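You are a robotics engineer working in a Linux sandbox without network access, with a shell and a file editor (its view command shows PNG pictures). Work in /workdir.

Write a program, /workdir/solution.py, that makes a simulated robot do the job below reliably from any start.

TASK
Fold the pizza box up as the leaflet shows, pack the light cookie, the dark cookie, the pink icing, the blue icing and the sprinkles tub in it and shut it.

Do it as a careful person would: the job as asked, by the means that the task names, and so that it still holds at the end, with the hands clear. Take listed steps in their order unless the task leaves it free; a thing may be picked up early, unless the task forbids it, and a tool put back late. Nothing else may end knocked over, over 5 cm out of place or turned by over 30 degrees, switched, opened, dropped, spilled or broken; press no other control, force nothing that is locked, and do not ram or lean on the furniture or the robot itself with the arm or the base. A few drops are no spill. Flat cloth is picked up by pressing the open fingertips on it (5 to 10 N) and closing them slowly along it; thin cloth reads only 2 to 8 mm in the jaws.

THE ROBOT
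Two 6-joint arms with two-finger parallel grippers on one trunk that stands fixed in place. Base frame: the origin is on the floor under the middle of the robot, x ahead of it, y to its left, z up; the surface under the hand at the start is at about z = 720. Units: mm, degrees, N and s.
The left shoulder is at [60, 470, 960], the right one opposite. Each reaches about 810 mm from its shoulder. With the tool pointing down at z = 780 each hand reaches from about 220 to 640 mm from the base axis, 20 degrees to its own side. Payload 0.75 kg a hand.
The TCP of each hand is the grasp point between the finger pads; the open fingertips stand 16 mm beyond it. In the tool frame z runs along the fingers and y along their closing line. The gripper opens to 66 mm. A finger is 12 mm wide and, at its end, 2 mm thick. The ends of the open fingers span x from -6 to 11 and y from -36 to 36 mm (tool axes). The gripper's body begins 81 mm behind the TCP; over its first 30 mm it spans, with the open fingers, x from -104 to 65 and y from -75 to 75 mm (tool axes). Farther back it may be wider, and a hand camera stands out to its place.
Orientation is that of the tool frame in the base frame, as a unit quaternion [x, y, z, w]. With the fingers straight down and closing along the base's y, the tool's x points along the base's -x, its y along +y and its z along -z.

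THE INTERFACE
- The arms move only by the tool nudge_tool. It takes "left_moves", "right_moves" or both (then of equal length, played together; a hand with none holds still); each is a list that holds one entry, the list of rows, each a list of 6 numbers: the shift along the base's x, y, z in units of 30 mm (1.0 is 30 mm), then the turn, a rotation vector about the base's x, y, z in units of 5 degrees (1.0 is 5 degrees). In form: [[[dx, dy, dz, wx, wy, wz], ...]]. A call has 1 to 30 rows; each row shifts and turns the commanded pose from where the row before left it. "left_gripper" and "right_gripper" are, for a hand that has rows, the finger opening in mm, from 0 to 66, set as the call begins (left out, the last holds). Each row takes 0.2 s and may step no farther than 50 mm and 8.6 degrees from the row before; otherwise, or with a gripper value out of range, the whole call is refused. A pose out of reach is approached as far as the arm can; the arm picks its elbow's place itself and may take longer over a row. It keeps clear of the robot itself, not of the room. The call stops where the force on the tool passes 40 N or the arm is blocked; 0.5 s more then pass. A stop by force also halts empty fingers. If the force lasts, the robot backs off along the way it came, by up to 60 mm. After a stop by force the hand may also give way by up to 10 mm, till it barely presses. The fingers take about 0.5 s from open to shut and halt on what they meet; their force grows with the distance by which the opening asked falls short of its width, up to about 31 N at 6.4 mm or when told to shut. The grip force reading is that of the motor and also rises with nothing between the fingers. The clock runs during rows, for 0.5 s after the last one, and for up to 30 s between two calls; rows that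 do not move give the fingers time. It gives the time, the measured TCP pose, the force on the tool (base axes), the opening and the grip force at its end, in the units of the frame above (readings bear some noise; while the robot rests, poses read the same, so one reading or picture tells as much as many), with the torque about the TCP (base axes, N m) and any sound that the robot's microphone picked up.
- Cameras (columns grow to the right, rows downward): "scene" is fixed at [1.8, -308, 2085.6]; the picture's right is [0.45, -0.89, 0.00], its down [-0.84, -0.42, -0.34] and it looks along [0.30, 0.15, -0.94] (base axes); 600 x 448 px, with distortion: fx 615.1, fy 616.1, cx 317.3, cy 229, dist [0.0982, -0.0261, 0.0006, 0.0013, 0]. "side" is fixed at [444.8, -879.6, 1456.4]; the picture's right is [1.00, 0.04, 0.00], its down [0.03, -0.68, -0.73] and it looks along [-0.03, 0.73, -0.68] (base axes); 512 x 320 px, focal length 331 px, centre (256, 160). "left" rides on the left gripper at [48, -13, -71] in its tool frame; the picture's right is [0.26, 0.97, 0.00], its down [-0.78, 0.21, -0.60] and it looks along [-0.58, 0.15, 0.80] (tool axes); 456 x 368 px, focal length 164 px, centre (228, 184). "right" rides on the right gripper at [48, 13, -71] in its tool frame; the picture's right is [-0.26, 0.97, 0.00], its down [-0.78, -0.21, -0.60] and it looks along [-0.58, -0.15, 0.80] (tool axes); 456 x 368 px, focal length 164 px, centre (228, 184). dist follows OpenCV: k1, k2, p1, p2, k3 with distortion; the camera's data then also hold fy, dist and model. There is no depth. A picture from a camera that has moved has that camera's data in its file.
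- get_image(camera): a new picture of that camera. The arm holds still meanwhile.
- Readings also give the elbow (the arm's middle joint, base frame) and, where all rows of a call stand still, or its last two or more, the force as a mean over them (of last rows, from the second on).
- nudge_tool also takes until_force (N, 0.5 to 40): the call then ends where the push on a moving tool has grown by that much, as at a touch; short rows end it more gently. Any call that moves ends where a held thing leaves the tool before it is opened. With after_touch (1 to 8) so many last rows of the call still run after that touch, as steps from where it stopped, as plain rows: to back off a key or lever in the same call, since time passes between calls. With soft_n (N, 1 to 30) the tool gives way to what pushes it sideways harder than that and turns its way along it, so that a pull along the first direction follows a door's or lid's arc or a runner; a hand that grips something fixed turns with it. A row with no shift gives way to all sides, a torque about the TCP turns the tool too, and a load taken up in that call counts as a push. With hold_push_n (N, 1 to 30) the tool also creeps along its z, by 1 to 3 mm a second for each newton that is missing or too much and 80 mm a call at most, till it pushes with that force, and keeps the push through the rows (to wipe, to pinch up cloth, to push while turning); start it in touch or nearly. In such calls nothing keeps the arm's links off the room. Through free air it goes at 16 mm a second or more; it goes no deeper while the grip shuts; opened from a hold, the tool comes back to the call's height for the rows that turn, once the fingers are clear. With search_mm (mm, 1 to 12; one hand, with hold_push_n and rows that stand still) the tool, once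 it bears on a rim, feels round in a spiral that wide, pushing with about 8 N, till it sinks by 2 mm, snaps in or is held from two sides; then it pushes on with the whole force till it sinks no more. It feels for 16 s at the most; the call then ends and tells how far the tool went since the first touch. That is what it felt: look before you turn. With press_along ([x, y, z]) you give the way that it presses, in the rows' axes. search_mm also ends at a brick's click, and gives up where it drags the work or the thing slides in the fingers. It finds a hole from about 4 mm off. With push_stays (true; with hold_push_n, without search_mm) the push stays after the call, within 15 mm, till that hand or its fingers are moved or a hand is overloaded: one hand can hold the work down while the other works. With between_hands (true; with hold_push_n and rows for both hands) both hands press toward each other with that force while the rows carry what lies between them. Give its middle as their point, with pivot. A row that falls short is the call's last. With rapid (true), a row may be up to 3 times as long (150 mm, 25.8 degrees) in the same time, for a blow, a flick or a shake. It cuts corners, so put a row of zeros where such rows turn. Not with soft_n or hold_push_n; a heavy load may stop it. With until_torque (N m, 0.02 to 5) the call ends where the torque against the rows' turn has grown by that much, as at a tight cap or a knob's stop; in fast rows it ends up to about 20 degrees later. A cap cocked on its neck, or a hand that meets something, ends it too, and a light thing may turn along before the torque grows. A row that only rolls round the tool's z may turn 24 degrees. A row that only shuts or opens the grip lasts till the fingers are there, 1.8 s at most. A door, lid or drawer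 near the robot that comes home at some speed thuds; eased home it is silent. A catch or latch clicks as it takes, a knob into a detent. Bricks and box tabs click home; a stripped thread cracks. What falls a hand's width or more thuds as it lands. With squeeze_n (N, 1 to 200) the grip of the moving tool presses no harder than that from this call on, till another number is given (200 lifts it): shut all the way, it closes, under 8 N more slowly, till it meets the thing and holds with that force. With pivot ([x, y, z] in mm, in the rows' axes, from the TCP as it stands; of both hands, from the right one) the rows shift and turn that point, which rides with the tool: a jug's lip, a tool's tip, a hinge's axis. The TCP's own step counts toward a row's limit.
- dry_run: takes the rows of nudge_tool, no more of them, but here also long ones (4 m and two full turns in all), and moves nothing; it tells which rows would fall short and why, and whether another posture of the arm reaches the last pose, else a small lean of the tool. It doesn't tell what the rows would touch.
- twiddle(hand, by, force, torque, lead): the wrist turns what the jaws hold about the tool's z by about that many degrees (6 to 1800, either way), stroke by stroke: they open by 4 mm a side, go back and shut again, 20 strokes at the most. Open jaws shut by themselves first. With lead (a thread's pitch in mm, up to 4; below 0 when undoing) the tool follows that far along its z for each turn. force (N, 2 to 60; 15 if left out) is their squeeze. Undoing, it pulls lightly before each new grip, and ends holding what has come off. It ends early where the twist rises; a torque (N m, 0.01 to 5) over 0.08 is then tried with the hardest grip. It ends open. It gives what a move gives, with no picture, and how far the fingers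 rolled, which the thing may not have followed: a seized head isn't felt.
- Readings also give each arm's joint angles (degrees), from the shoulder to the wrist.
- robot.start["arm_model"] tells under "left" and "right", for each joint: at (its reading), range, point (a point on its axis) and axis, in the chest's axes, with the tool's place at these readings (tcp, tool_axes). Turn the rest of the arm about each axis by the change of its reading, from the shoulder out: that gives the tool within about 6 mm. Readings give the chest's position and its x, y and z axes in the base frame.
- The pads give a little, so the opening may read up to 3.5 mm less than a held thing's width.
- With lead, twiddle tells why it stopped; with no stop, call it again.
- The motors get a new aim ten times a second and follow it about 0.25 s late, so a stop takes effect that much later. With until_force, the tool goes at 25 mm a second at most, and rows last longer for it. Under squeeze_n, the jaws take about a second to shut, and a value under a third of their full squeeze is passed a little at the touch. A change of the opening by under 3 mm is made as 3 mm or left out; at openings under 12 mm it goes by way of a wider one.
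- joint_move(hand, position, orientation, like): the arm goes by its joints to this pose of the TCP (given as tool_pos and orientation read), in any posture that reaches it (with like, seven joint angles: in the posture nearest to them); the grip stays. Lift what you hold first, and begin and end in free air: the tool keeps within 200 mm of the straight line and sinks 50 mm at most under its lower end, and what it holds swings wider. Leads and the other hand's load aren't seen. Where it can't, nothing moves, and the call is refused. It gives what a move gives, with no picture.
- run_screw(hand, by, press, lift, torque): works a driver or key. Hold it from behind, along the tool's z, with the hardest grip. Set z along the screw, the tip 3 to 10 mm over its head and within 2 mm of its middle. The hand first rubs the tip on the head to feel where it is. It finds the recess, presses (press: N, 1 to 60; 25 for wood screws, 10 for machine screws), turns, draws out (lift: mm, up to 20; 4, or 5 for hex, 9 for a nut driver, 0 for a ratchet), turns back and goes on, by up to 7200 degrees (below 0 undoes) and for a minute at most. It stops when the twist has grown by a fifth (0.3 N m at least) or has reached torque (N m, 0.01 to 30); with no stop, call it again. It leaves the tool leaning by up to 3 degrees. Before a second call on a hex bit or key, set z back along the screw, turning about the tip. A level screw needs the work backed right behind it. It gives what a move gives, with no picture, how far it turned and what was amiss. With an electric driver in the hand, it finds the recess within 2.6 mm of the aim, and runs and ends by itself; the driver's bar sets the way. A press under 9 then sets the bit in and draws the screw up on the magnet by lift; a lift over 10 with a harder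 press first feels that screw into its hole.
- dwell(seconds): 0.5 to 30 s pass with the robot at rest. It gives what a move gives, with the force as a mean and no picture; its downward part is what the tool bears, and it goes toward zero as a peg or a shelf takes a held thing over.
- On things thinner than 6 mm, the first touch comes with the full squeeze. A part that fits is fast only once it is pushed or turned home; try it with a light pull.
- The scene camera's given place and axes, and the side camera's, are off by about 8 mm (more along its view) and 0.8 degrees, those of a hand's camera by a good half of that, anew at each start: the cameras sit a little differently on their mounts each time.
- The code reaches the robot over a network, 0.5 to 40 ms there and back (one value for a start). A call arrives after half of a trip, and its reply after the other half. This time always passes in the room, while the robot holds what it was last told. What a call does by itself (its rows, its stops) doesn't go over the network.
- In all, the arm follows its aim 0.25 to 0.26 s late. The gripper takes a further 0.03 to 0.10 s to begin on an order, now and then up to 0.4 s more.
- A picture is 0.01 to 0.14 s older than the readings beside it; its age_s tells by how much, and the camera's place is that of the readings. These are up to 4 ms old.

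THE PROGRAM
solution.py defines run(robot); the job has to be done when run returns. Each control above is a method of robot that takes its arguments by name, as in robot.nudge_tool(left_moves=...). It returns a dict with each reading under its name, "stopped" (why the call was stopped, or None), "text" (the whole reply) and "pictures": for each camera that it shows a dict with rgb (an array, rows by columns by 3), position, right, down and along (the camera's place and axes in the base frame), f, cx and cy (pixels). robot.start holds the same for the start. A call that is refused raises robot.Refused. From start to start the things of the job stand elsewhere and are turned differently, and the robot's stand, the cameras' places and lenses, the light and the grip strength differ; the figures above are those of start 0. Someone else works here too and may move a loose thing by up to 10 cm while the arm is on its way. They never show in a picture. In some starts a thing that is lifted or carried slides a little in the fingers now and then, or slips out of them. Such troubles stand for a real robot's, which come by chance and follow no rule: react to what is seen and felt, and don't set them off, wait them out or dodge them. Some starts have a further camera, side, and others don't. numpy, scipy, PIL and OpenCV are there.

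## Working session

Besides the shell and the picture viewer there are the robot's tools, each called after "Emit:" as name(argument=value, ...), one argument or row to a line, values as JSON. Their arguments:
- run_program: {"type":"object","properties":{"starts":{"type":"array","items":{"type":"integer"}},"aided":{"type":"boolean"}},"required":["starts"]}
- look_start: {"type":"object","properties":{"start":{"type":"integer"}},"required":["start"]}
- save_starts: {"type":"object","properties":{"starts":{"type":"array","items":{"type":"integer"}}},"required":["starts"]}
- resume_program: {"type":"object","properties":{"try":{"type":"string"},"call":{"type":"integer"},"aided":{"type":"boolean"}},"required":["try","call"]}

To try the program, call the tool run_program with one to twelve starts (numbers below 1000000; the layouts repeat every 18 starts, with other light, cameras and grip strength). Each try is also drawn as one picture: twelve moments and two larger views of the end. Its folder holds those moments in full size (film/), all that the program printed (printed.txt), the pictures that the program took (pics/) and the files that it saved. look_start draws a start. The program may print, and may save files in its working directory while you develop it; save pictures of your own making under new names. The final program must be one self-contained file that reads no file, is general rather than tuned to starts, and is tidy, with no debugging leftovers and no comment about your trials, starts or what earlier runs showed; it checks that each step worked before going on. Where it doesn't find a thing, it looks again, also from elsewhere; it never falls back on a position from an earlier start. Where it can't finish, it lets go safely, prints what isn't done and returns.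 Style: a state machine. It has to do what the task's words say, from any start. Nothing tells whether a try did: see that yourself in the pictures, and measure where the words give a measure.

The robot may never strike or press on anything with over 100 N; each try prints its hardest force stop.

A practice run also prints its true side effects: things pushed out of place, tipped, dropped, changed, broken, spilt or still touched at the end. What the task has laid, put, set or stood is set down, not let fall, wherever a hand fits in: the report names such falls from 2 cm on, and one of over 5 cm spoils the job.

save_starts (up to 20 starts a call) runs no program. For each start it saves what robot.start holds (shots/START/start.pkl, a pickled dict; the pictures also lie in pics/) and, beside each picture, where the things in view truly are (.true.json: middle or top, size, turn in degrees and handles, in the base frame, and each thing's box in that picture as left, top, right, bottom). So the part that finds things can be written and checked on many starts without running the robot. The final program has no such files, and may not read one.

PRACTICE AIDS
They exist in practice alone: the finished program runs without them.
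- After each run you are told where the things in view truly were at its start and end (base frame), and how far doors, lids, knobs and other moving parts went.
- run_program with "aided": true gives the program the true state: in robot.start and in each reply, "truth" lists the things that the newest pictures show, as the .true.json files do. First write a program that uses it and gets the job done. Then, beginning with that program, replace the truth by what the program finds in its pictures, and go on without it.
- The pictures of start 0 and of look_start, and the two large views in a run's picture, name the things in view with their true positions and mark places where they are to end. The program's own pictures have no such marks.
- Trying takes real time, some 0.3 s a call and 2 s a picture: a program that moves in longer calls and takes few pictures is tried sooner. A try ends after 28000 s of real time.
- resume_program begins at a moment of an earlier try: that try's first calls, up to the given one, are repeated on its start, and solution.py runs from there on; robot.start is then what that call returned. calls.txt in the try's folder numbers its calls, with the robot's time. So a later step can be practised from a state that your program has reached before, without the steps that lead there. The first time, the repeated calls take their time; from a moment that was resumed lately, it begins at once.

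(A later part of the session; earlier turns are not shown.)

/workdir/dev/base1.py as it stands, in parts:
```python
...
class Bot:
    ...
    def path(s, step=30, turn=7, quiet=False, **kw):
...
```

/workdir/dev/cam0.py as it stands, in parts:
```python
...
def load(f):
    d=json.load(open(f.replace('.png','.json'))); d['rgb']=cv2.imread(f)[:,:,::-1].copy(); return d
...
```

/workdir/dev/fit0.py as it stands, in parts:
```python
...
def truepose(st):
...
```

```bash
cd /workdir; ls -la . dev dev/tmp runs; cat dev/kin0.py dev/base2.py
```

```text
.:
total 36
drwxr-xr-x  8 agent agent 4096 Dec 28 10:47 .
drwxr-xr-x 22 root  root  4096 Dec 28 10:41 ..
drwxr-xr-x  2 agent agent 4096 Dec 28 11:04 dev
drwxr-xr-x  2 agent agent 4096 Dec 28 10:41 pics
drwxr-xr-x 10 agent agent 4096 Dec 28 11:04 runs
drwxr-xr-x 20 agent agent 4096 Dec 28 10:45 shots
-rw-r--r--  1 agent agent 3784 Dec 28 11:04 solution.py
drwxr-xr-x  3 agent agent 4096 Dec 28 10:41 start0
drwxr-xr-x  2 agent agent 4096 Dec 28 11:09 tmp

dev:
total 40
drwxr-xr-x 2 agent agent 4096 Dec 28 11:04 .
drwxr-xr-x 8 agent agent 4096 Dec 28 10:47 ..
-rw-r--r-- 1 agent agent 1608 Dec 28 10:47 base0.py
-rw-r--r-- 1 agent agent 3521 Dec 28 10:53 base1.py
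-rw-r--r-- 1 agent agent  744 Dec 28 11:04 base2.py
-rw-r--r-- 1 agent agent  768 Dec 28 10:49 cam0.py
-rw-r--r-- 1 agent agent 4847 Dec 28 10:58 fit0.py
-rw-r--r-- 1 agent agent 1393 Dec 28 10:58 kin0.py
-rw-r--r-- 1 agent agent  646 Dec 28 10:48 mont.py

runs:
total 40
drwxr-xr-x 10 agent agent 4096 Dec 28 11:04 .
drwxr-xr-x  8 agent agent 4096 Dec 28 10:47 ..
drwxr-xr-x  4 agent agent 4096 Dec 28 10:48 002_start0
drwxr-xr-x  4 agent agent 4096 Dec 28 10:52 003_start13
drwxr-xr-x  4 agent agent 4096 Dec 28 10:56 004_start1
drwxr-xr-x  4 agent agent 4096 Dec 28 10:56 004_start10
drwxr-xr-x  4 agent agent 4096 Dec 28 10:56 004_start13
drwxr-xr-x  4 agent agent 4096 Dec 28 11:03 005_start13
drwxr-xr-x  4 agent agent 4096 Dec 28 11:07 006_start1
drwxr-xr-x  4 agent agent 4096 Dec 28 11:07 006_start13
import numpy as np
from scipy.spatial.transform import Rotation as Rot
A=lambda *a: np.array(a,float)
def rv(*v): return Rot.from_rotvec(np.radians(np.ravel(v))).as_matrix()
def logv(R): return np.degrees(Rot.from_matrix(R).as_rotvec())
SH = {'left': A(60, 470, 960), 'right': A(60, -470, 960)}
def Rx(a): c,s=np.cos(np.radians(a)),np.sin(np.radians(a)); return np.array([[1,0,0],[0,c,-s],[0,s,c]])
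def Ry(a): c,s=np.cos(np.radians(a)),np.sin(np.radians(a)); return np.array([[c,0,s],[0,1,0],[-s,0,c]])
def Rz(a): c,s=np.cos(np.radians(a)),np.sin(np.radians(a)); return np.array([[c,-s,0],[s,c,0],[0,0,1]])
TM=np.array([[0,0,1],[0,1,0],[-1,0,0.]])
def joints(h,r):
    q=np.delete(A(*r[h+'_joint angles']),2)
    return q*(A(1,1,1,1,1,1) if h=='right' else A(-1,1,1,-1,1,-1))
def fk(h,q,full=False):
    R1=Rz(q[0]); R2=R1@Ry(q[1]); e=SH[h]+R2@A(59.62,0,299.98); R3=R2@Ry(q[2]-90); w=e+R3@A(300,0,0); R4=R3@Rx(q[3]); R5=R4@Ry(q[4]); R6=R5@Rx(q[5])
    p=w+199.8*R6[:,0]
    if full: return p,R6@TM,[SH[h],SH[h],e,w,w,w],[R1[:,2],R2[:,1],R3[:,1],R4[:,0],R5[:,1],R6[:,0]]
    return p,R6@TM
def grav(h,q):
    p,R,O,ax=fk(h,q,True); g=A(0,0,-9.81)/1000
    ms=[(1,0.8,(O[1]*0.3+O[2]*0.7)),(2,0.8,O[2]*0.65+O[3]*0.35),(3,0.32,O[2]*0.15+O[3]*0.85),(4,0.41,O[3]+50*ax[5]),(5,0.45,O[3]+110*ax[5]-12*R[:,0])]
    return A(*[sum(np.cross(c-O[j],m*g)@ax[j] for k,m,c in ms if k>=j) for j in range(6)])
import pickle
np.set_printoptions(suppress=True, precision=1, linewidth=220)
DOWN = np.diag([-1., 1., -1.])
TIP = 16.
def ik(h, p, R, near=None):
    w = p - 199.8 * R[:, 2] - SH[h]
    q1 = np.degrees(np.arctan2(w[1], w[0])); r = np.hypot(w[0], w[1]); d = np.hypot(r, w[2])
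    a, b = 305.85, 300.
    if d > a + b: return None
    el = np.arctan2(w[2], r) + np.arccos((a * a + d * d - b * b) / (2 * a * d))
    q2 = 90 - np.degrees(el) - 11.24
    pitch = -np.degrees(np.arctan2(w[2] - a * np.sin(el), r - a * np.cos(el)))
    M = (Rz(q1) @ Ry(pitch)).T @ R @ TM.T
    q4, q5, q6 = np.degrees([np.arctan2(M[1, 0], -M[2, 0]), np.arccos(np.clip(M[0, 0], -1, 1)), np.arctan2(M[0, 1], M[0, 2])])
    return A(q1, q2, pitch + 90 - q2, q4, q5, q6)ls: cannot access 'dev/tmp': No such file or directory
```

```bash
cd /workdir; cat dev/base1.py dev/cam0.py dev/fit0.py dev/mont.py; cat solution.py | tail -80
```

```text
import numpy as np, pickle, time
from scipy.spatial.transform import Rotation as Rot
np.set_printoptions(suppress=True, precision=1, linewidth=220)
A = lambda *a: np.array(a, float)
def rv(*v): return Rot.from_rotvec(np.radians(np.ravel(v))).as_matrix()
def logv(R): return np.degrees(Rot.from_matrix(R).as_rotvec())
DOWN = np.diag([-1., 1., -1.])
TIP = 16.
SH = {'left': A(60, 470, 960), 'right': A(60, -470, 960)}
def ik(h, p, R):
    w = p - 199.8 * R[:, 2] - SH[h]
    q1 = np.arctan2(w[1], w[0]); r = np.hypot(w[0], w[1]); d = np.hypot(r, w[2])
    a, b = 305.85, 300.
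    if d > a + b: return None
    el = np.arctan2(w[2], r) + np.arccos((a * a + d * d - b * b) / (2 * a * d))
    e = a * A(np.cos(el), np.sin(el))
    q2 = 90 - np.degrees(el) - 11.24
    pitch = -np.degrees(np.arctan2(w[2] - e[1], r - e[0]))
    q4 = pitch + 90 - q2
    F = rv(0, 0, np.degrees(q1)) @ rv(0, pitch, 0)
    M = F.T @ R @ np.array([[0, 0, -1], [0, 1, 0], [1, 0, 0.]])
    q5, q6, q7 = Rot.from_matrix(M).as_euler('XYX', degrees=True)
    s = 1 if h == 'right' else -1
    return A(s * np.degrees(q1), q2, q4, s * q5, q6, s * q7)
class Bot:
    def __init__(s, robot):
        s.r = robot; s.last = robot.start; s.log = []; s.n = 0
        s.cmd = {h: s.meas(h) for h in ('left', 'right')}
        s.gap = {h: s.last[h + '_finger_gap'] for h in s.cmd}
    def meas(s, h):
        return np.array(s.last[h + '_tool_pos'], float), Rot.from_quat(s.last[h + '_orientation']).as_matrix()
    def path(s, step=30, turn=7, quiet=False, **kw):
        tg = {h: kw.pop(h) for h in ('left', 'right') if h in kw}
        m = len(next(iter(tg.values())))
        rows = {h: [] for h in tg}
        for k in range(m):
            n = 1
            for h in tg:
                (p, R), (p0, R0) = tg[h][k], s.cmd[h]
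                n = max(n, int(np.ceil(np.linalg.norm(p - p0) / step)), int(np.ceil(np.linalg.norm(logv(R @ R0.T)) / turn)))
            for h in tg:
                (p, R), (p0, R0) = tg[h][k], s.cmd[h]
                rows[h] += [[float(x) for x in np.r_[(p - p0) / 30 / n, logv(R @ R0.T) / 5 / n]]] * n
                s.cmd[h] = (np.array(p, float), R)
        N = len(next(iter(rows.values())))
        for k in range(0, N, 30):
            s.last = s.r.nudge_tool(**kw, **{h + '_moves': [rows[h][k:k + 30]] for h in tg}); s.n += 1
            if s.last['stopped']:
                for h in tg: s.cmd[h] = s.meas(h)
                break
        if not quiet:
            for h in tg:
                p, R = s.meas(h)
                print(s.n, h, 'tip', p + TIP * R[:, 2], 'err', p - s.cmd[h][0], logv(R @ s.cmd[h][1].T), 'F', s.last[h + '_ft_force'], 'gap', s.last[h + '_finger_gap'], s.last[h + '_finger_force'], s.last['stopped'] or '', s.last.get('sound', ''))
            s.truth()
        return s.last
    def move(s, **kw):
        for h in ('left', 'right'):
            if h in kw: kw[h] = [kw[h]]
        return s.path(**kw)
    def shift(s, h, d, **kw):
        return s.move(**{h: (s.cmd[h][0] + d, s.cmd[h][1])}, **kw)
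    def truth(s):
        T = {t['name']: t for t in s.last.get('truth', [])}
        if 'pizza box' in T:
            b = T['pizza box']
            print('      box', b['centre'], b['yaw'], b['tilt'], {n[10:]: t['now'] for n, t in T.items() if 'now' in t and abs(t['now']) > 0.5})
    def pic(s, *cams):
        for cam in cams:
            r = s.r.get_image(camera=cam); s.n += 1; s.log.append((s.last, r))
def tip(p, R, y=0): return (np.array(p, float) - TIP * R[:, 2] - y * R[:, 1], R)
import numpy as np, json, cv2
from scipy.spatial.transform import Rotation as Rot
np.set_printoptions(suppress=True, precision=2, linewidth=200)
def load(f):
    d=json.load(open(f.replace('.png','.json'))); d['rgb']=cv2.imread(f)[:,:,::-1].copy(); return d
def camR(d):
    R=np.array([d['right'],d['down'],d['along']],float).T
    u,s,vt=np.linalg.svd(R); return u@vt
def proj(d,P,R=None,t=None):
    R=camR(d) if R is None else R; t=np.array(d['position']) if t is None else t
    c=(P-t)@R; x=c[...,0]/c[...,2]; y=c[...,1]/c[...,2]
    if 'dist' in d:
        k1,k2,p1,p2,k3=d['dist']; r2=x*x+y*y; g=1+k1*r2+k2*r2*r2+k3*r2**3
        x,y=x*g+2*p1*x*y+p2*(r2+2*x*x),y*g+p1*(r2+2*y*y)+2*p2*x*y
    return np.stack([d['f']*x+d['cx'],d.get('fy',d['f'])*y+d['cy']],-1)
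import sys; sys.path.insert(0,'dev')
from cam0 import *
import pickle, glob
from scipy.ndimage import map_coordinates
A=lambda *a: np.array(a,float)
def rv(*v): return Rot.from_rotvec(np.radians(np.ravel(v))).as_matrix()
def logv(R): return np.degrees(Rot.from_matrix(R).as_rotvec())
HALF=np.array([(0,-199),(33,-199),(33,-202),(66,-202),(66,-199),(86,-199),(88,-151.3),(94.5,-151.3),(94.5,-155),(126,-155),(137,-137),(137,-95),(139.5,-95),(139.5,95),(137,95),(137,131),(126,149),(94.5,149),(88,149),(100,158),(113,173),(125,195),(125,306),(86.5,320),(86.5,327),(80,327),(68,368),(0,368)],float)
def samples(half=HALF,step=6):
    P=[];T=[];K=[];I=[]
    for sg in (1,-1):
        h=half*[sg,1]
        for i in range(len(h)-1):
            a,b=h[i],h[i+1]; L=np.linalg.norm(b-a)
            if L<11: continue
            n=max(2,int(L/step)); t=(b-a)/L
            for s in np.linspace(3,L-3,n): P.append(a+t*s); T.append(sg*A(t[1],-t[0])); K.append(0); I.append(i)
        for j,(a,b) in enumerate([((33,-91.5),(66,-91.5)),((93,-140),(93,-100)),((93,100),(93,140))]):
            a=A(*a)*[sg,1]; b=A(*b)*[sg,1]; L=np.linalg.norm(b-a); t=(b-a)/L
            for s in np.linspace(0,L,7): P.append(a+t*s); T.append(sg*A(t[1],-t[0])); K.append(1); I.append(100+j)
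        for j,(a,b) in enumerate([((90,-85),(90,85)),((5,95),(85,95)),((5,145),(85,145)),((85,155),(85,315)),((5,327),(75,327))]):
            a=A(*a)*[sg,1]; b=A(*b)*[sg,1]; L=np.linalg.norm(b-a); t=(b-a)/L
            for s in np.linspace(0,L,int(L/8)): P.append(a+t*s); T.append(sg*A(t[1],-t[0])); K.append(2); I.append(200+j)
    z=np.zeros((len(P),1)); return np.c_[P,z],np.c_[T,z],np.array(K),np.array(I)
def truepose(st):
    T={}
    for f in glob.glob(f'shots/{st}/pics/*.true.json'):
        for t in json.load(open(f))['things']:
            if t['name'].startswith('pizza'): T[t['name'][10:]]=t
    m={'':(0,0),'right side':(115.6,0),'left side':(-115.6,0),'front wall':(0,-120.7),'wall top':(0,-148),'inner wall':(0,-174.9),'back wall':(0,120.7),'right front ear':(115.4,-122.4),'left front ear':(-115.4,-122.4),'right back ear':(115.3,120.5),'left back ear':(-115.3,120.5)}
    a=np.array([m[k] for k in m if k in T and 'centre' in T[k]]); b=np.array([T[k]['centre'][:2] for k in m if k in T and 'centre' in T[k]])
    H=(a-a.mean(0)).T@(b-b.mean(0)); th=np.arctan2(H[0,1]-H[1,0],H[0,0]+H[1,1]); R=rv(0,0,np.degrees(th))
    return np.r_[b.mean(0)-R[:2,:2]@a.mean(0),723],R
def pnp(d,c,Rb,R0=None,t0=None,S=None,draw=None,ranges=(24,24,12,6,3,2,2)):
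    P,N,K,I=S or samples(); P=P@Rb.T+c; N=N@Rb.T
    R=camR(d) if R0 is None else R0; t=A(*d['position']) if t0 is None else t0
    g=d['rgb'].astype(np.float32).min(2); H,W=g.shape
    dark=cv2.dilate(cv2.erode((d['rgb'].max(2)<75).astype(np.uint8),np.ones((5,5))),np.ones((11,11)))
    gs=np.log(cv2.GaussianBlur(g,(0,0),0.8)+20)
    Rg,tg=R.copy(),t.copy(); xs=np.zeros(6)
    for rg in ranges:
        dep=(P-t)@R[:,2]; u=proj(d,P,R,t); tn=proj(d,P+np.cross(N,[0,0,1]),R,t)-u; n=np.c_[-tn[:,1],tn[:,0]]; n/=np.linalg.norm(n,axis=1)[:,None]
        o=((proj(d,P+N,R,t)-u)*n).sum(1); n*=np.sign(o)[:,None]; ppm=np.abs(o)
        s=np.arange(-rg-3,rg+3.1,0.5); q=u[:,None]+n[:,None]*s[None,:,None]-0.5
        pr=map_coordinates(gs,[q[...,1],q[...,0]],order=1,mode='nearest'); dk=map_coordinates(dark,[q[...,1],q[...,0]],order=0,cval=1)
        e=np.where((K==0)[:,None],pr[:,4:-8]-pr[:,8:-4],(pr[:,:-12]+pr[:,12:])/2-pr[:,6:-6]); e[dk[:,6:-6]>0]=0
        e=np.minimum(e,0.15)*np.exp(-0.5*(s[6:-6]/rg)**2)+e*0.05 if rg>3 else e
        j=np.clip(e.argmax(1),1,e.shape[1]-2); ar=np.arange(len(j)); a,b,cc=e[ar,j-1],e[ar,j],e[ar,j+1]
        off=s[6:-6][j]+0.5*np.clip(0.5*(a-cc)/np.minimum(a-2*b+cc,-1e-6),-1,1)
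        ok=(dep>20)&(b>np.where(K==2,0.025,0.07))&(ppm>0.15)&((K==0)|(rg<=6))&(dk[ar,j+6]==0)
        tgt=u+n*off[:,None]
        if ok.sum()<10: return None
        def pose(x): return rv(x[3:])@Rg, tg+x[:3]+(rv(x[3:])-np.eye(3))@(-Rg[:,2]*100)
        def f(x): return ((proj(d,P[ok],*pose(x))-tgt[ok])*n[ok]).sum(1)
        for it in range(5):
            r=f(xs); J=np.stack([(f(xs+0.01*np.eye(6)[k])-r)/0.01 for k in range(6)],1)
            sc=max(0.4,rg/4*0.7**it); w=1/(1+(r/sc)**2)/sc**2
            Pr=np.diag([1/8.**2]*3+[1/4.**2]*3)*(5 if rg>6 else 1)
            Hs=J.T@(J*w[:,None])+Pr; xs=xs-np.linalg.solve(Hs,J.T@(w*r)+Pr@xs)
        R,t=pose(xs)
    r=f(xs)
    if draw:
        im=cv2.resize(d['rgb'][:,:,::-1],None,fx=2,fy=2)
        for p,k,dd in zip(proj(d,P,R,t),ok,dep):
            if dd>20 and abs(p).max()<2000: cv2.circle(im,tuple(int(x) for x in p*2),1,(0,255,0) if k else (0,0,255),-1)
        cv2.imwrite(draw,im)
    return dict(R=R,t=t,n=int((abs(r)<1).sum()),tot=int(ok.sum()),rms=np.sqrt(np.mean(r[abs(r)<1]**2)),cov=np.linalg.inv(Hs),r=r/ppm[ok],I=I[ok],rp=r,ppm=ppm[ok])
import sys,glob
from PIL import Image, ImageDraw
def mont(files,out='tmp/a.png',cols=2,w=912):
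    ims=[Image.open(f).convert('RGB') for f in files]
    ims=[im.resize((w,int(im.height*w/im.width)),Image.LANCZOS) for im in ims]
    h=max(im.height for im in ims); rows=(len(ims)+cols-1)//cols
    W=Image.new('RGB',(w*cols,h*rows))
    for j,(im,f) in enumerate(zip(ims,files)):
        d=ImageDraw.Draw(im); d.rectangle((0,0,110,12),fill=0); d.text((2,0),f.split('/')[-1],fill=(255,255,0))
        W.paste(im,((j%cols)*w,(j//cols)*h))
    W.save(out)
if __name__=='__main__':
    mont(sys.argv[4:],sys.argv[1],int(sys.argv[2]),int(sys.argv[3]))
import numpy as np
from scipy.spatial.transform import Rotation as Rot
A=lambda *a: np.array(a,float)
def rv(*v): return Rot.from_rotvec(np.radians(np.ravel(v))).as_matrix()
def logv(R): return np.degrees(Rot.from_matrix(R).as_rotvec())
SH = {'left': A(60, 470, 960), 'right': A(60, -470, 960)}
def Rx(a): c,s=np.cos(np.radians(a)),np.sin(np.radians(a)); return np.array([[1,0,0],[0,c,-s],[0,s,c]])
def Ry(a): c,s=np.cos(np.radians(a)),np.sin(np.radians(a)); return np.array([[c,0,s],[0,1,0],[-s,0,c]])
def Rz(a): c,s=np.cos(np.radians(a)),np.sin(np.radians(a)); return np.array([[c,-s,0],[s,c,0],[0,0,1]])
TM=np.array([[0,0,1],[0,1,0],[-1,0,0.]])
def joints(h,r):
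    q=np.delete(A(*r[h+'_joint angles']),2)
    return q*(A(1,1,1,1,1,1) if h=='right' else A(-1,1,1,-1,1,-1))
def fk(h,q,full=False):
    R1=Rz(q[0]); R2=R1@Ry(q[1]); e=SH[h]+R2@A(59.62,0,299.98); R3=R2@Ry(q[2]-90); w=e+R3@A(300,0,0); R4=R3@Rx(q[3]); R5=R4@Ry(q[4]); R6=R5@Rx(q[5])
    p=w+199.8*R6[:,0]
    if full: return p,R6@TM,[SH[h],SH[h],e,w,w,w],[R1[:,2],R2[:,1],R3[:,1],R4[:,0],R5[:,1],R6[:,0]]
    return p,R6@TM
def grav(h,q):
    p,R,O,ax=fk(h,q,True); g=A(0,0,-9.81)/1000
    ms=[(1,0.8,(O[1]*0.3+O[2]*0.7)),(2,0.8,O[2]*0.65+O[3]*0.35),(3,0.32,O[2]*0.15+O[3]*0.85),(4,0.41,O[3]+50*ax[5]),(5,0.45,O[3]+110*ax[5]-12*R[:,0])]
    return A(*[sum(np.cross(c-O[j],m*g)@ax[j] for k,m,c in ms if k>=j) for j in range(6)])
import pickle
np.set_printoptions(suppress=True, precision=1, linewidth=220)
DOWN = np.diag([-1., 1., -1.])
TIP = 16.
def ik(h, p, R, near=None):
    w = p - 199.8 * R[:, 2] - SH[h]
    q1 = np.degrees(np.arctan2(w[1], w[0])); r = np.hypot(w[0], w[1]); d = np.hypot(r, w[2])
    a, b = 305.85, 300.
    if d > a + b: return None
    el = np.arctan2(w[2], r) + np.arccos((a * a + d * d - b * b) / (2 * a * d))
    q2 = 90 - np.degrees(el) - 11.24
    pitch = -np.degrees(np.arctan2(w[2] - a * np.sin(el), r - a * np.cos(el)))
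    M = (Rz(q1) @ Ry(pitch)).T @ R @ TM.T
    q4, q5, q6 = np.degrees([np.arctan2(M[1, 0], -M[2, 0]), np.arccos(np.clip(M[0, 0], -1, 1)), np.arctan2(M[0, 1], M[0, 2])])
    return A(q1, q2, pitch + 90 - q2, q4, q5, q6)
def run(robot):
    rng = np.random.default_rng(2)
    cmd = {}
    for h, p in (('left', A(350, 300, 950)), ('right', A(350, -300, 950))):
        r = robot.joint_move(hand=h, position=list(p), orientation=[0, 1, 0, 0]); cmd[h] = ik(h, p, DOWN)
        print(r['text'][:100], r['stopped'], cmd[h], joints(h, r))
    rec = []
    def go(tg):
        n = 1
        while True:
            rows = {}
            for h in tg:
                P = [fk(h, cmd[h] + (tg[h] - cmd[h]) * k / n) for k in range(n + 1)]
                rows[h] = np.array([np.r_[(b[0] - a[0]) / 30, logv(b[1] @ a[1].T) / 5] for a, b in zip(P, P[1:])])
            if all(np.linalg.norm(v[:, :3], axis=1).max() < 1.3 and np.linalg.norm(v[:, 3:], axis=1).max() < 1.5 for v in rows.values()): break
            n += 1
        r = robot.nudge_tool(**{h + '_moves': [rows[h].tolist()] for h in tg})
        if r['stopped'] or 'short' in r['text']: print(r['text'])
        rec.append((dict(cmd), dict(tg), n, r)); cmd.update(tg)
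    for k in range(30):
        base = {}
        for h, s in (('left', 1), ('right', -1)):
            while True:
                q = ik(h, A(rng.uniform(300, 520), s * rng.uniform(170, 400), rng.uniform(880 if s > 0 else 820, 950)), rv(rng.normal(size=3) * [20, 20, 0]) @ Rz(rng.uniform(-80, 80)) @ DOWN)
                if q is not None and q[1] < 60 and q[2] > 25 and 25 < q[4] < 110 and abs(q[3]) < 70 and abs(q[5]) < 120: break
            base[h] = q
        go(base)
        for j in range(3): go({h: base[h] + rng.choice([-1, 1], 6) * rng.uniform(0, 1, 6) * A(2, 2.5, 2.5, 3, 3, 3) for h in base})
    pickle.dump(rec, open('log.pkl', 'wb'))
```

View /workdir/start0/pics/000_scene.png

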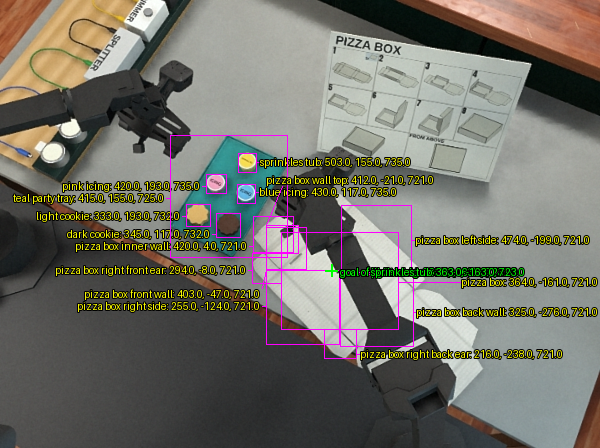

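View /workdir/start0/pics/000_side.png

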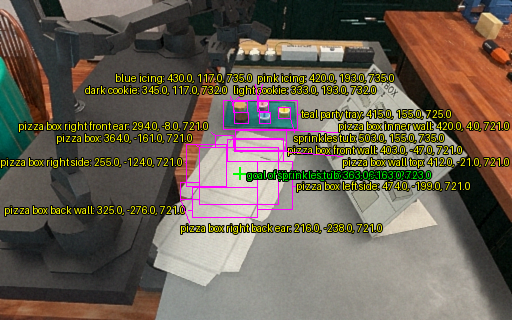

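```bash
cd /workdir; cat > tmp/lay.py <<'E'
import sys; sys.path.insert(0,'dev')
from fit0 import *
for st in range(18):
    c,R=truepose(st)
    T={}
    for f in glob.glob(f'shots/{st}/pics/*.true.json'):
        for t in json.load(open(f))['things']: T[t['name']]=t
    tr=T.get('teal party tray',{})
    print(st,c[:2].round(),round(np.degrees(np.arctan2(R[1,0],R[0,0]))%360),'tray',tr.get('centre'),tr.get('yaw'),[ (k[:8],v.get('centre',v.get('top'))) for k,v in T.items() if not k.startswith(('pizza','teal','light c','dark c','pink','blue','sprin'))])
d=json.load(open('shots/0/pics/000_scene.true.json'))
for t in d['things']: print(t)
print({k:v for k,v in d.items() if k!='things'})
E
python3 tmp/lay.py; ls tmp; cat tmp/k.py; cat runs/005_start13/printed.txt | head -30
```

```text
0 [ 364. -161.] 161 tray [415.0, 155.0, 725.0] -90.0 []
1 [ 375. -151.] 146 tray [415.0, 171.0, 725.0] -92.0 []
2 [ 408. -250.] 148 tray [412.0, 59.0, 725.0] -86.0 []
3 [ 413. -246.] 165 tray [448.0, 111.0, 725.0] 82.0 []
4 [ 411. -230.] 166 tray [362.0, 96.0, 725.0] -94.0 []
5 [ 317. -239.] 213 tray None None []
6 [ 516. -304.] 189 tray None None [('lighting', [585.0, 565.0, 767.0])]
7 [ 494. -320.] 206 tray [415.0, 55.0, 725.0] -90.0 []
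8 [ 401. -181.] 153 tray [365.0, 167.0, 725.0] -95.0 []
9 [ 454. -261.] 170 tray [365.0, 105.0, 725.0] -90.0 []
10 [ 393. -168.] 194 tray [383.0, 139.0, 725.0] 88.0 []
11 [ 306. -295.] 175 tray [365.0, 55.0, 725.0] -90.0 []
12 [ 442. -243.] 148 tray [466.0, 105.0, 725.0] -100.0 []
13 [ 358. -161.] 180 tray [412.0, 215.0, 725.0] -92.0 []
14 [ 443. -316.] 189 tray None None []
15 [ 383. -336.] 171 tray [416.0, 1.0, 725.0] -100.0 []
16 [ 307. -263.] 158 tray [360.0, 106.0, 725.0] -94.0 []
17 [ 302. -185.] 183 tray [419.0, 167.0, 725.0] -108.0 []
{'name': 'pizza box', 'centre': [364.0, -161.0, 721.0], 'size': [183.0, 193.0, 3.0], 'yaw': 161.0, 'tilt': 0, 'foot_top_z': [720.0, 723.0], 'box': [281, 232, 398, 329]}
{'name': 'light cookie', 'centre': [333.0, 193.0, 732.0], 'size': [54.0, 54.0, 16.0], 'yaw': -90.0, 'tilt': 0, 'foot_top_z': [724.0, 740.0], 'box': [186, 204, 210, 226]}
{'name': 'pizza box inside', 'top': [363.0, -163.0, 723.0], 'size': [156.0, 156.0], 'yaw': 161.0}
{'name': 'dark cookie', 'centre': [345.0, 117.0, 732.0], 'size': [54.0, 54.0, 16.0], 'yaw': -70.0, 'tilt': 0, 'foot_top_z': [724.0, 740.0], 'box': [216, 213, 240, 237]}
{'name': 'pink icing', 'centre': [420.0, 193.0, 735.0], 'size': [42.0, 42.0, 23.0], 'yaw': -90.0, 'tilt': 0, 'foot_top_z': [724.0, 747.0], 'box': [206, 174, 226, 193]}
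{'name': 'blue icing', 'centre': [430.0, 117.0, 735.0], 'size': [42.0, 42.0, 23.0], 'yaw': -90.0, 'tilt': 0, 'foot_top_z': [724.0, 747.0], 'box': [237, 184, 255, 203]}
{'name': 'sprinkles tub', 'centre': [503.0, 155.0, 735.0], 'size': [42.0, 42.0, 23.0], 'yaw': -90.0, 'tilt': 0, 'foot_top_z': [724.0, 747.0], 'box': [238, 153, 256, 172]}
{'name': 'teal party tray', 'centre': [415.0, 155.0, 725.0], 'size': [170.0, 270.0, 10.0], 'yaw': -90.0, 'tilt': 0, 'foot_top_z': [720.0, 730.0], 'box': [170, 135, 287, 257]}
{'name': 'pizza box right side', 'centre': [255.0, -124.0, 721.0], 'moves': 'turns', 'axis': [0.32, 0.95, 0.0], 'pivot': [277.0, -132.0, 721.0], 'now': 0.0, 'shut_open': [90.0, 0.0], 'box': [266, 270, 339, 344]}
{'name': 'pizza box front wall', 'centre': [403.0, -47.0, 721.0], 'moves': 'turns', 'axis': [0.95, -0.32, 0.0], 'pivot': [395.0, -70.0, 721.0], 'now': -0.0, 'shut_open': [90.0, 0.0], 'box': [266, 227, 306, 269]}
{'name': 'pizza box right front ear', 'centre': [294.0, -8.0, 721.0], 'handles': [[305.0, 12.0, 721.0]], 'moves': 'turns', 'axis': [0.95, -0.32, 0.0], 'pivot': [284.0, -36.0, 721.0], 'now': -0.0, 'shut_open': [90.0, 0.0], 'box': [252, 253, 281, 283]}
{'name': 'pizza box wall top', 'centre': [412.0, -21.0, 721.0], 'moves': 'turns', 'axis': [0.95, -0.32, 0.0], 'pivot': [411.0, -24.0, 721.0], 'now': -0.0, 'shut_open': [90.0, 0.0], 'box': [266, 225, 298, 253]}
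{'name': 'pizza box inner wall', 'centre': [420.0, 4.0, 721.0], 'handles': [[425.0, 19.0, 721.0]], 'moves': 'turns', 'axis': [0.95, -0.32, 0.0], 'pivot': [413.0, -18.0, 721.0], 'now': 0.0, 'shut_open': [90.0, 0.0], 'box': [253, 216, 293, 252]}
{'name': 'pizza box back wall', 'centre': [325.0, -276.0, 721.0], 'moves': 'turns', 'axis': [-0.95, 0.32, 0.0], 'pivot': [333.0, -253.0, 721.0], 'now': -0.0, 'shut_open': [90.0, 0.0], 'box': [340, 274, 413, 346]}
{'name': 'pizza box left side', 'centre': [474.0, -199.0, 721.0], 'moves': 'turns', 'axis': [-0.32, -0.95, 0.0], 'pivot': [451.0, -191.0, 721.0], 'now': 0.0, 'shut_open': [90.0, 0.0], 'box': [341, 205, 411, 272]}
{'name': 'pizza box right back ear', 'centre': [216.0, -238.0, 721.0], 'handles': [[213.0, -259.0, 721.0]], 'moves': 'turns', 'axis': [-0.95, 0.32, 0.0], 'pivot': [224.0, -212.0, 721.0], 'now': 0.0, 'shut_open': [90.0, 0.0], 'box': [324, 329, 356, 358]}
{'time_s': 0.0}
a.png
all.pkl
b.png
f0.png
f105.png
f14.png
f21.png
f28.png
f35.png
f7.png
f84.png
f91.png
f98.png
j.py
j2.py
k.py
lay.py
p.py
pnp.pkl
r.py
scenes0.png
scenes1.png
t.py
tab.py
top.py
z.py
import sys; sys.path.insert(0,'dev')
from fit0 import *
from kin0 import *
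from scipy.optimize import least_squares
CAM={}
def campose(h,q,x,sg,mode):
    g=grav(h,q)
    qq=q+x[:6]+(x[12:18]*g if mode>0 else 0)+(x[18:24]*sg if mode>1 else 0)+(x[24:30]*np.tanh(g/0.02) if mode>2 else 0)
    p,R=fk(h,qq); t,Rc=CAM[h]
    return R@rv(x[9:12])@Rc, p+R@(t+x[6:9])
ALL={}
for st in [13,1,10]:
    sc,rec=pickle.load(open(f'runs/004_start{st}/log.pkl','rb')); c,Rb=truepose(st)
    for h in ['right','left']:
        D=[];prev=None
        for hh,cmd,r,im in rec:
            if hh!=h: continue
            q=joints(h,r); sg=np.tanh((q-prev)/1) if prev is not None else np.zeros(6); prev=q
            if im is None: continue
            p=A(*r[h+'_tool_pos']); R=Rot.from_quat(r[h+'_orientation']).as_matrix()
            CAM[h]=(R.T@(im['position']-p),R.T@camR(im)); D.append([q,sg,im,pnp(im,c,Rb)])
        x=np.zeros(30)
        for it,mode in enumerate([0,0,0,1,2,3]):
            G=[d for d in D if d[3] and d[3]['n']>120 and d[3]['n']>0.7*d[3]['tot']]
            def res(x):
                o=[]
                for q,sg,im,f in G:
                    R,t=campose(h,q,x,sg,mode); Dd=f['R']@R.T
                    o.append(np.r_[f['t']-t+(Dd-np.eye(3))@(R[:,2]*100),logv(Dd)*4])
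                return np.r_[np.ravel(o),x[:6]/3,x[6:9]/4,x[9:12]/0.5,x[12:]/2]
            s=least_squares(res,x,loss='soft_l1'); x=s.x
            if it<2:
                for d in D: d[3]=pnp(d[2],c,Rb,*campose(h,d[0],x,d[1],mode),ranges=(10,6,3,2,2))
            else:
                e=s.fun[:-30].reshape(-1,6); print(st,h,mode,len(G),'rms',e.std(0)/A(1,1,1,4,4,4),'off',x[:6],'cam',x[6:12],*[x[12+6*k:18+6*k] for k in range(mode)])
        ALL[st,h]=([(d[0],d[1],d[3]) for d in G],CAM[h])
pickle.dump(ALL,open('tmp/all.pkl','wb'))
print(CAM)
1 left tip [330.4 151.6 940.5] err [0.6 1.8 6.5] [-0.6  0.6  0.4] F [1.1, -1.2, 5.8] gap 66.0 0.0  
1 right tip [ 398.5 -199.1  884.7] err [-1.3  0.9  0.7] [ 0.1  0.6 -0.1] F [8.5, 8.7, 2.1] gap 66.0 0.1  
18 right tip [ 399.7 -110.4  869. ] err [  8.3 -89.2  30.8] [-28.6  37.9 -30.5] F [6.6, 2.5, 0.7] gap 65.8 0.0  
19 left tip [389.8  -2.  919.4] err [0.  3.1 0.4] [-0.2  0.8 -0. ] F [-14.9, 22.0, -5.1] gap 65.8 0.0  
23 left tip [390.9  -4.  921.9] err [-18.9  31.1 -62.1] [-0.4  0.7 -0. ] F [-6.7, 10.0, -0.5] gap 65.8 0.0  
26 right tip [ 399.1 -109.7  868.8] err [  7.7 -88.6  30.5] [-28.1  37.8 -30.2] F [5.0, 2.8, 0.1] gap 0.0 25.7  
27 left tip [368.6  28.9 856.4] err [-21.2  34.  -62.6] [-0.2  0.8 -0. ] F [-13.1, 19.5, -1.0] gap 65.8 0.1  
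31 left tip [391.8  -4.  921.4] err [-18.   31.1 -62.6] [-0.4  0.6 -0. ] F [-7.2, 12.5, -1.3] gap 65.8 0.2  
34 right tip [ 381.4 -107.4  874.8] err [  3.9 -90.5  29.9] [-18.7  41.   33.6] F [-15.2, -5.9, 3.9] gap 0.0 25.5  
35 left tip [368.4  28.8 857. ] err [-21.4  33.9 -62. ] [-0.2  0.8 -0. ] F [-12.5, 19.2, -1.4] gap 65.8 0.0  
39 left tip [391.3  -4.7 920.7] err [-18.5  30.4 -63.3] [-0.4  0.7  0.2] F [-8.0, 11.9, -1.5] gap 65.8 0.0  
42 right tip [ 398.9 -112.5  858.8] err [  6.9 -90.9  20.4] [ 20.9 104.5 -65.1] F [11.0, 9.0, -7.1] gap 0.0 25.8  
43 left tip [369.6  29.4 856.4] err [-20.2  34.5 -62.6] [-0.2  0.8 -0. ] F [-13.5, 18.8, -2.1] gap 65.8 0.1  
47 left tip [392.7  -3.1 922.2] err [-17.1  32.1 -61.8] [-0.6  0.6 -0.2] F [-12.6, 18.0, -3.2] gap 65.8 0.0  
50 right tip [ 398.6 -113.7  858.7] err [  6.4 -92.1  20.3] [ -72.1 -129.4   67.6] F [9.7, 6.9, -5.2] gap 0.0 26.1  
51 left tip [368.   29.4 858.1] err [-21.8  34.5 -60.9] [-0.4  0.6 -0.3] F [-13.1, 19.2, -1.4] gap 65.8 0.1  
55 left tip [392.   -4.5 923.3] err [-17.8  30.7 -60.7] [-0.7  0.6 -0.3] F [-9.7, 15.2, -2.0] gap 65.8 0.1  
```

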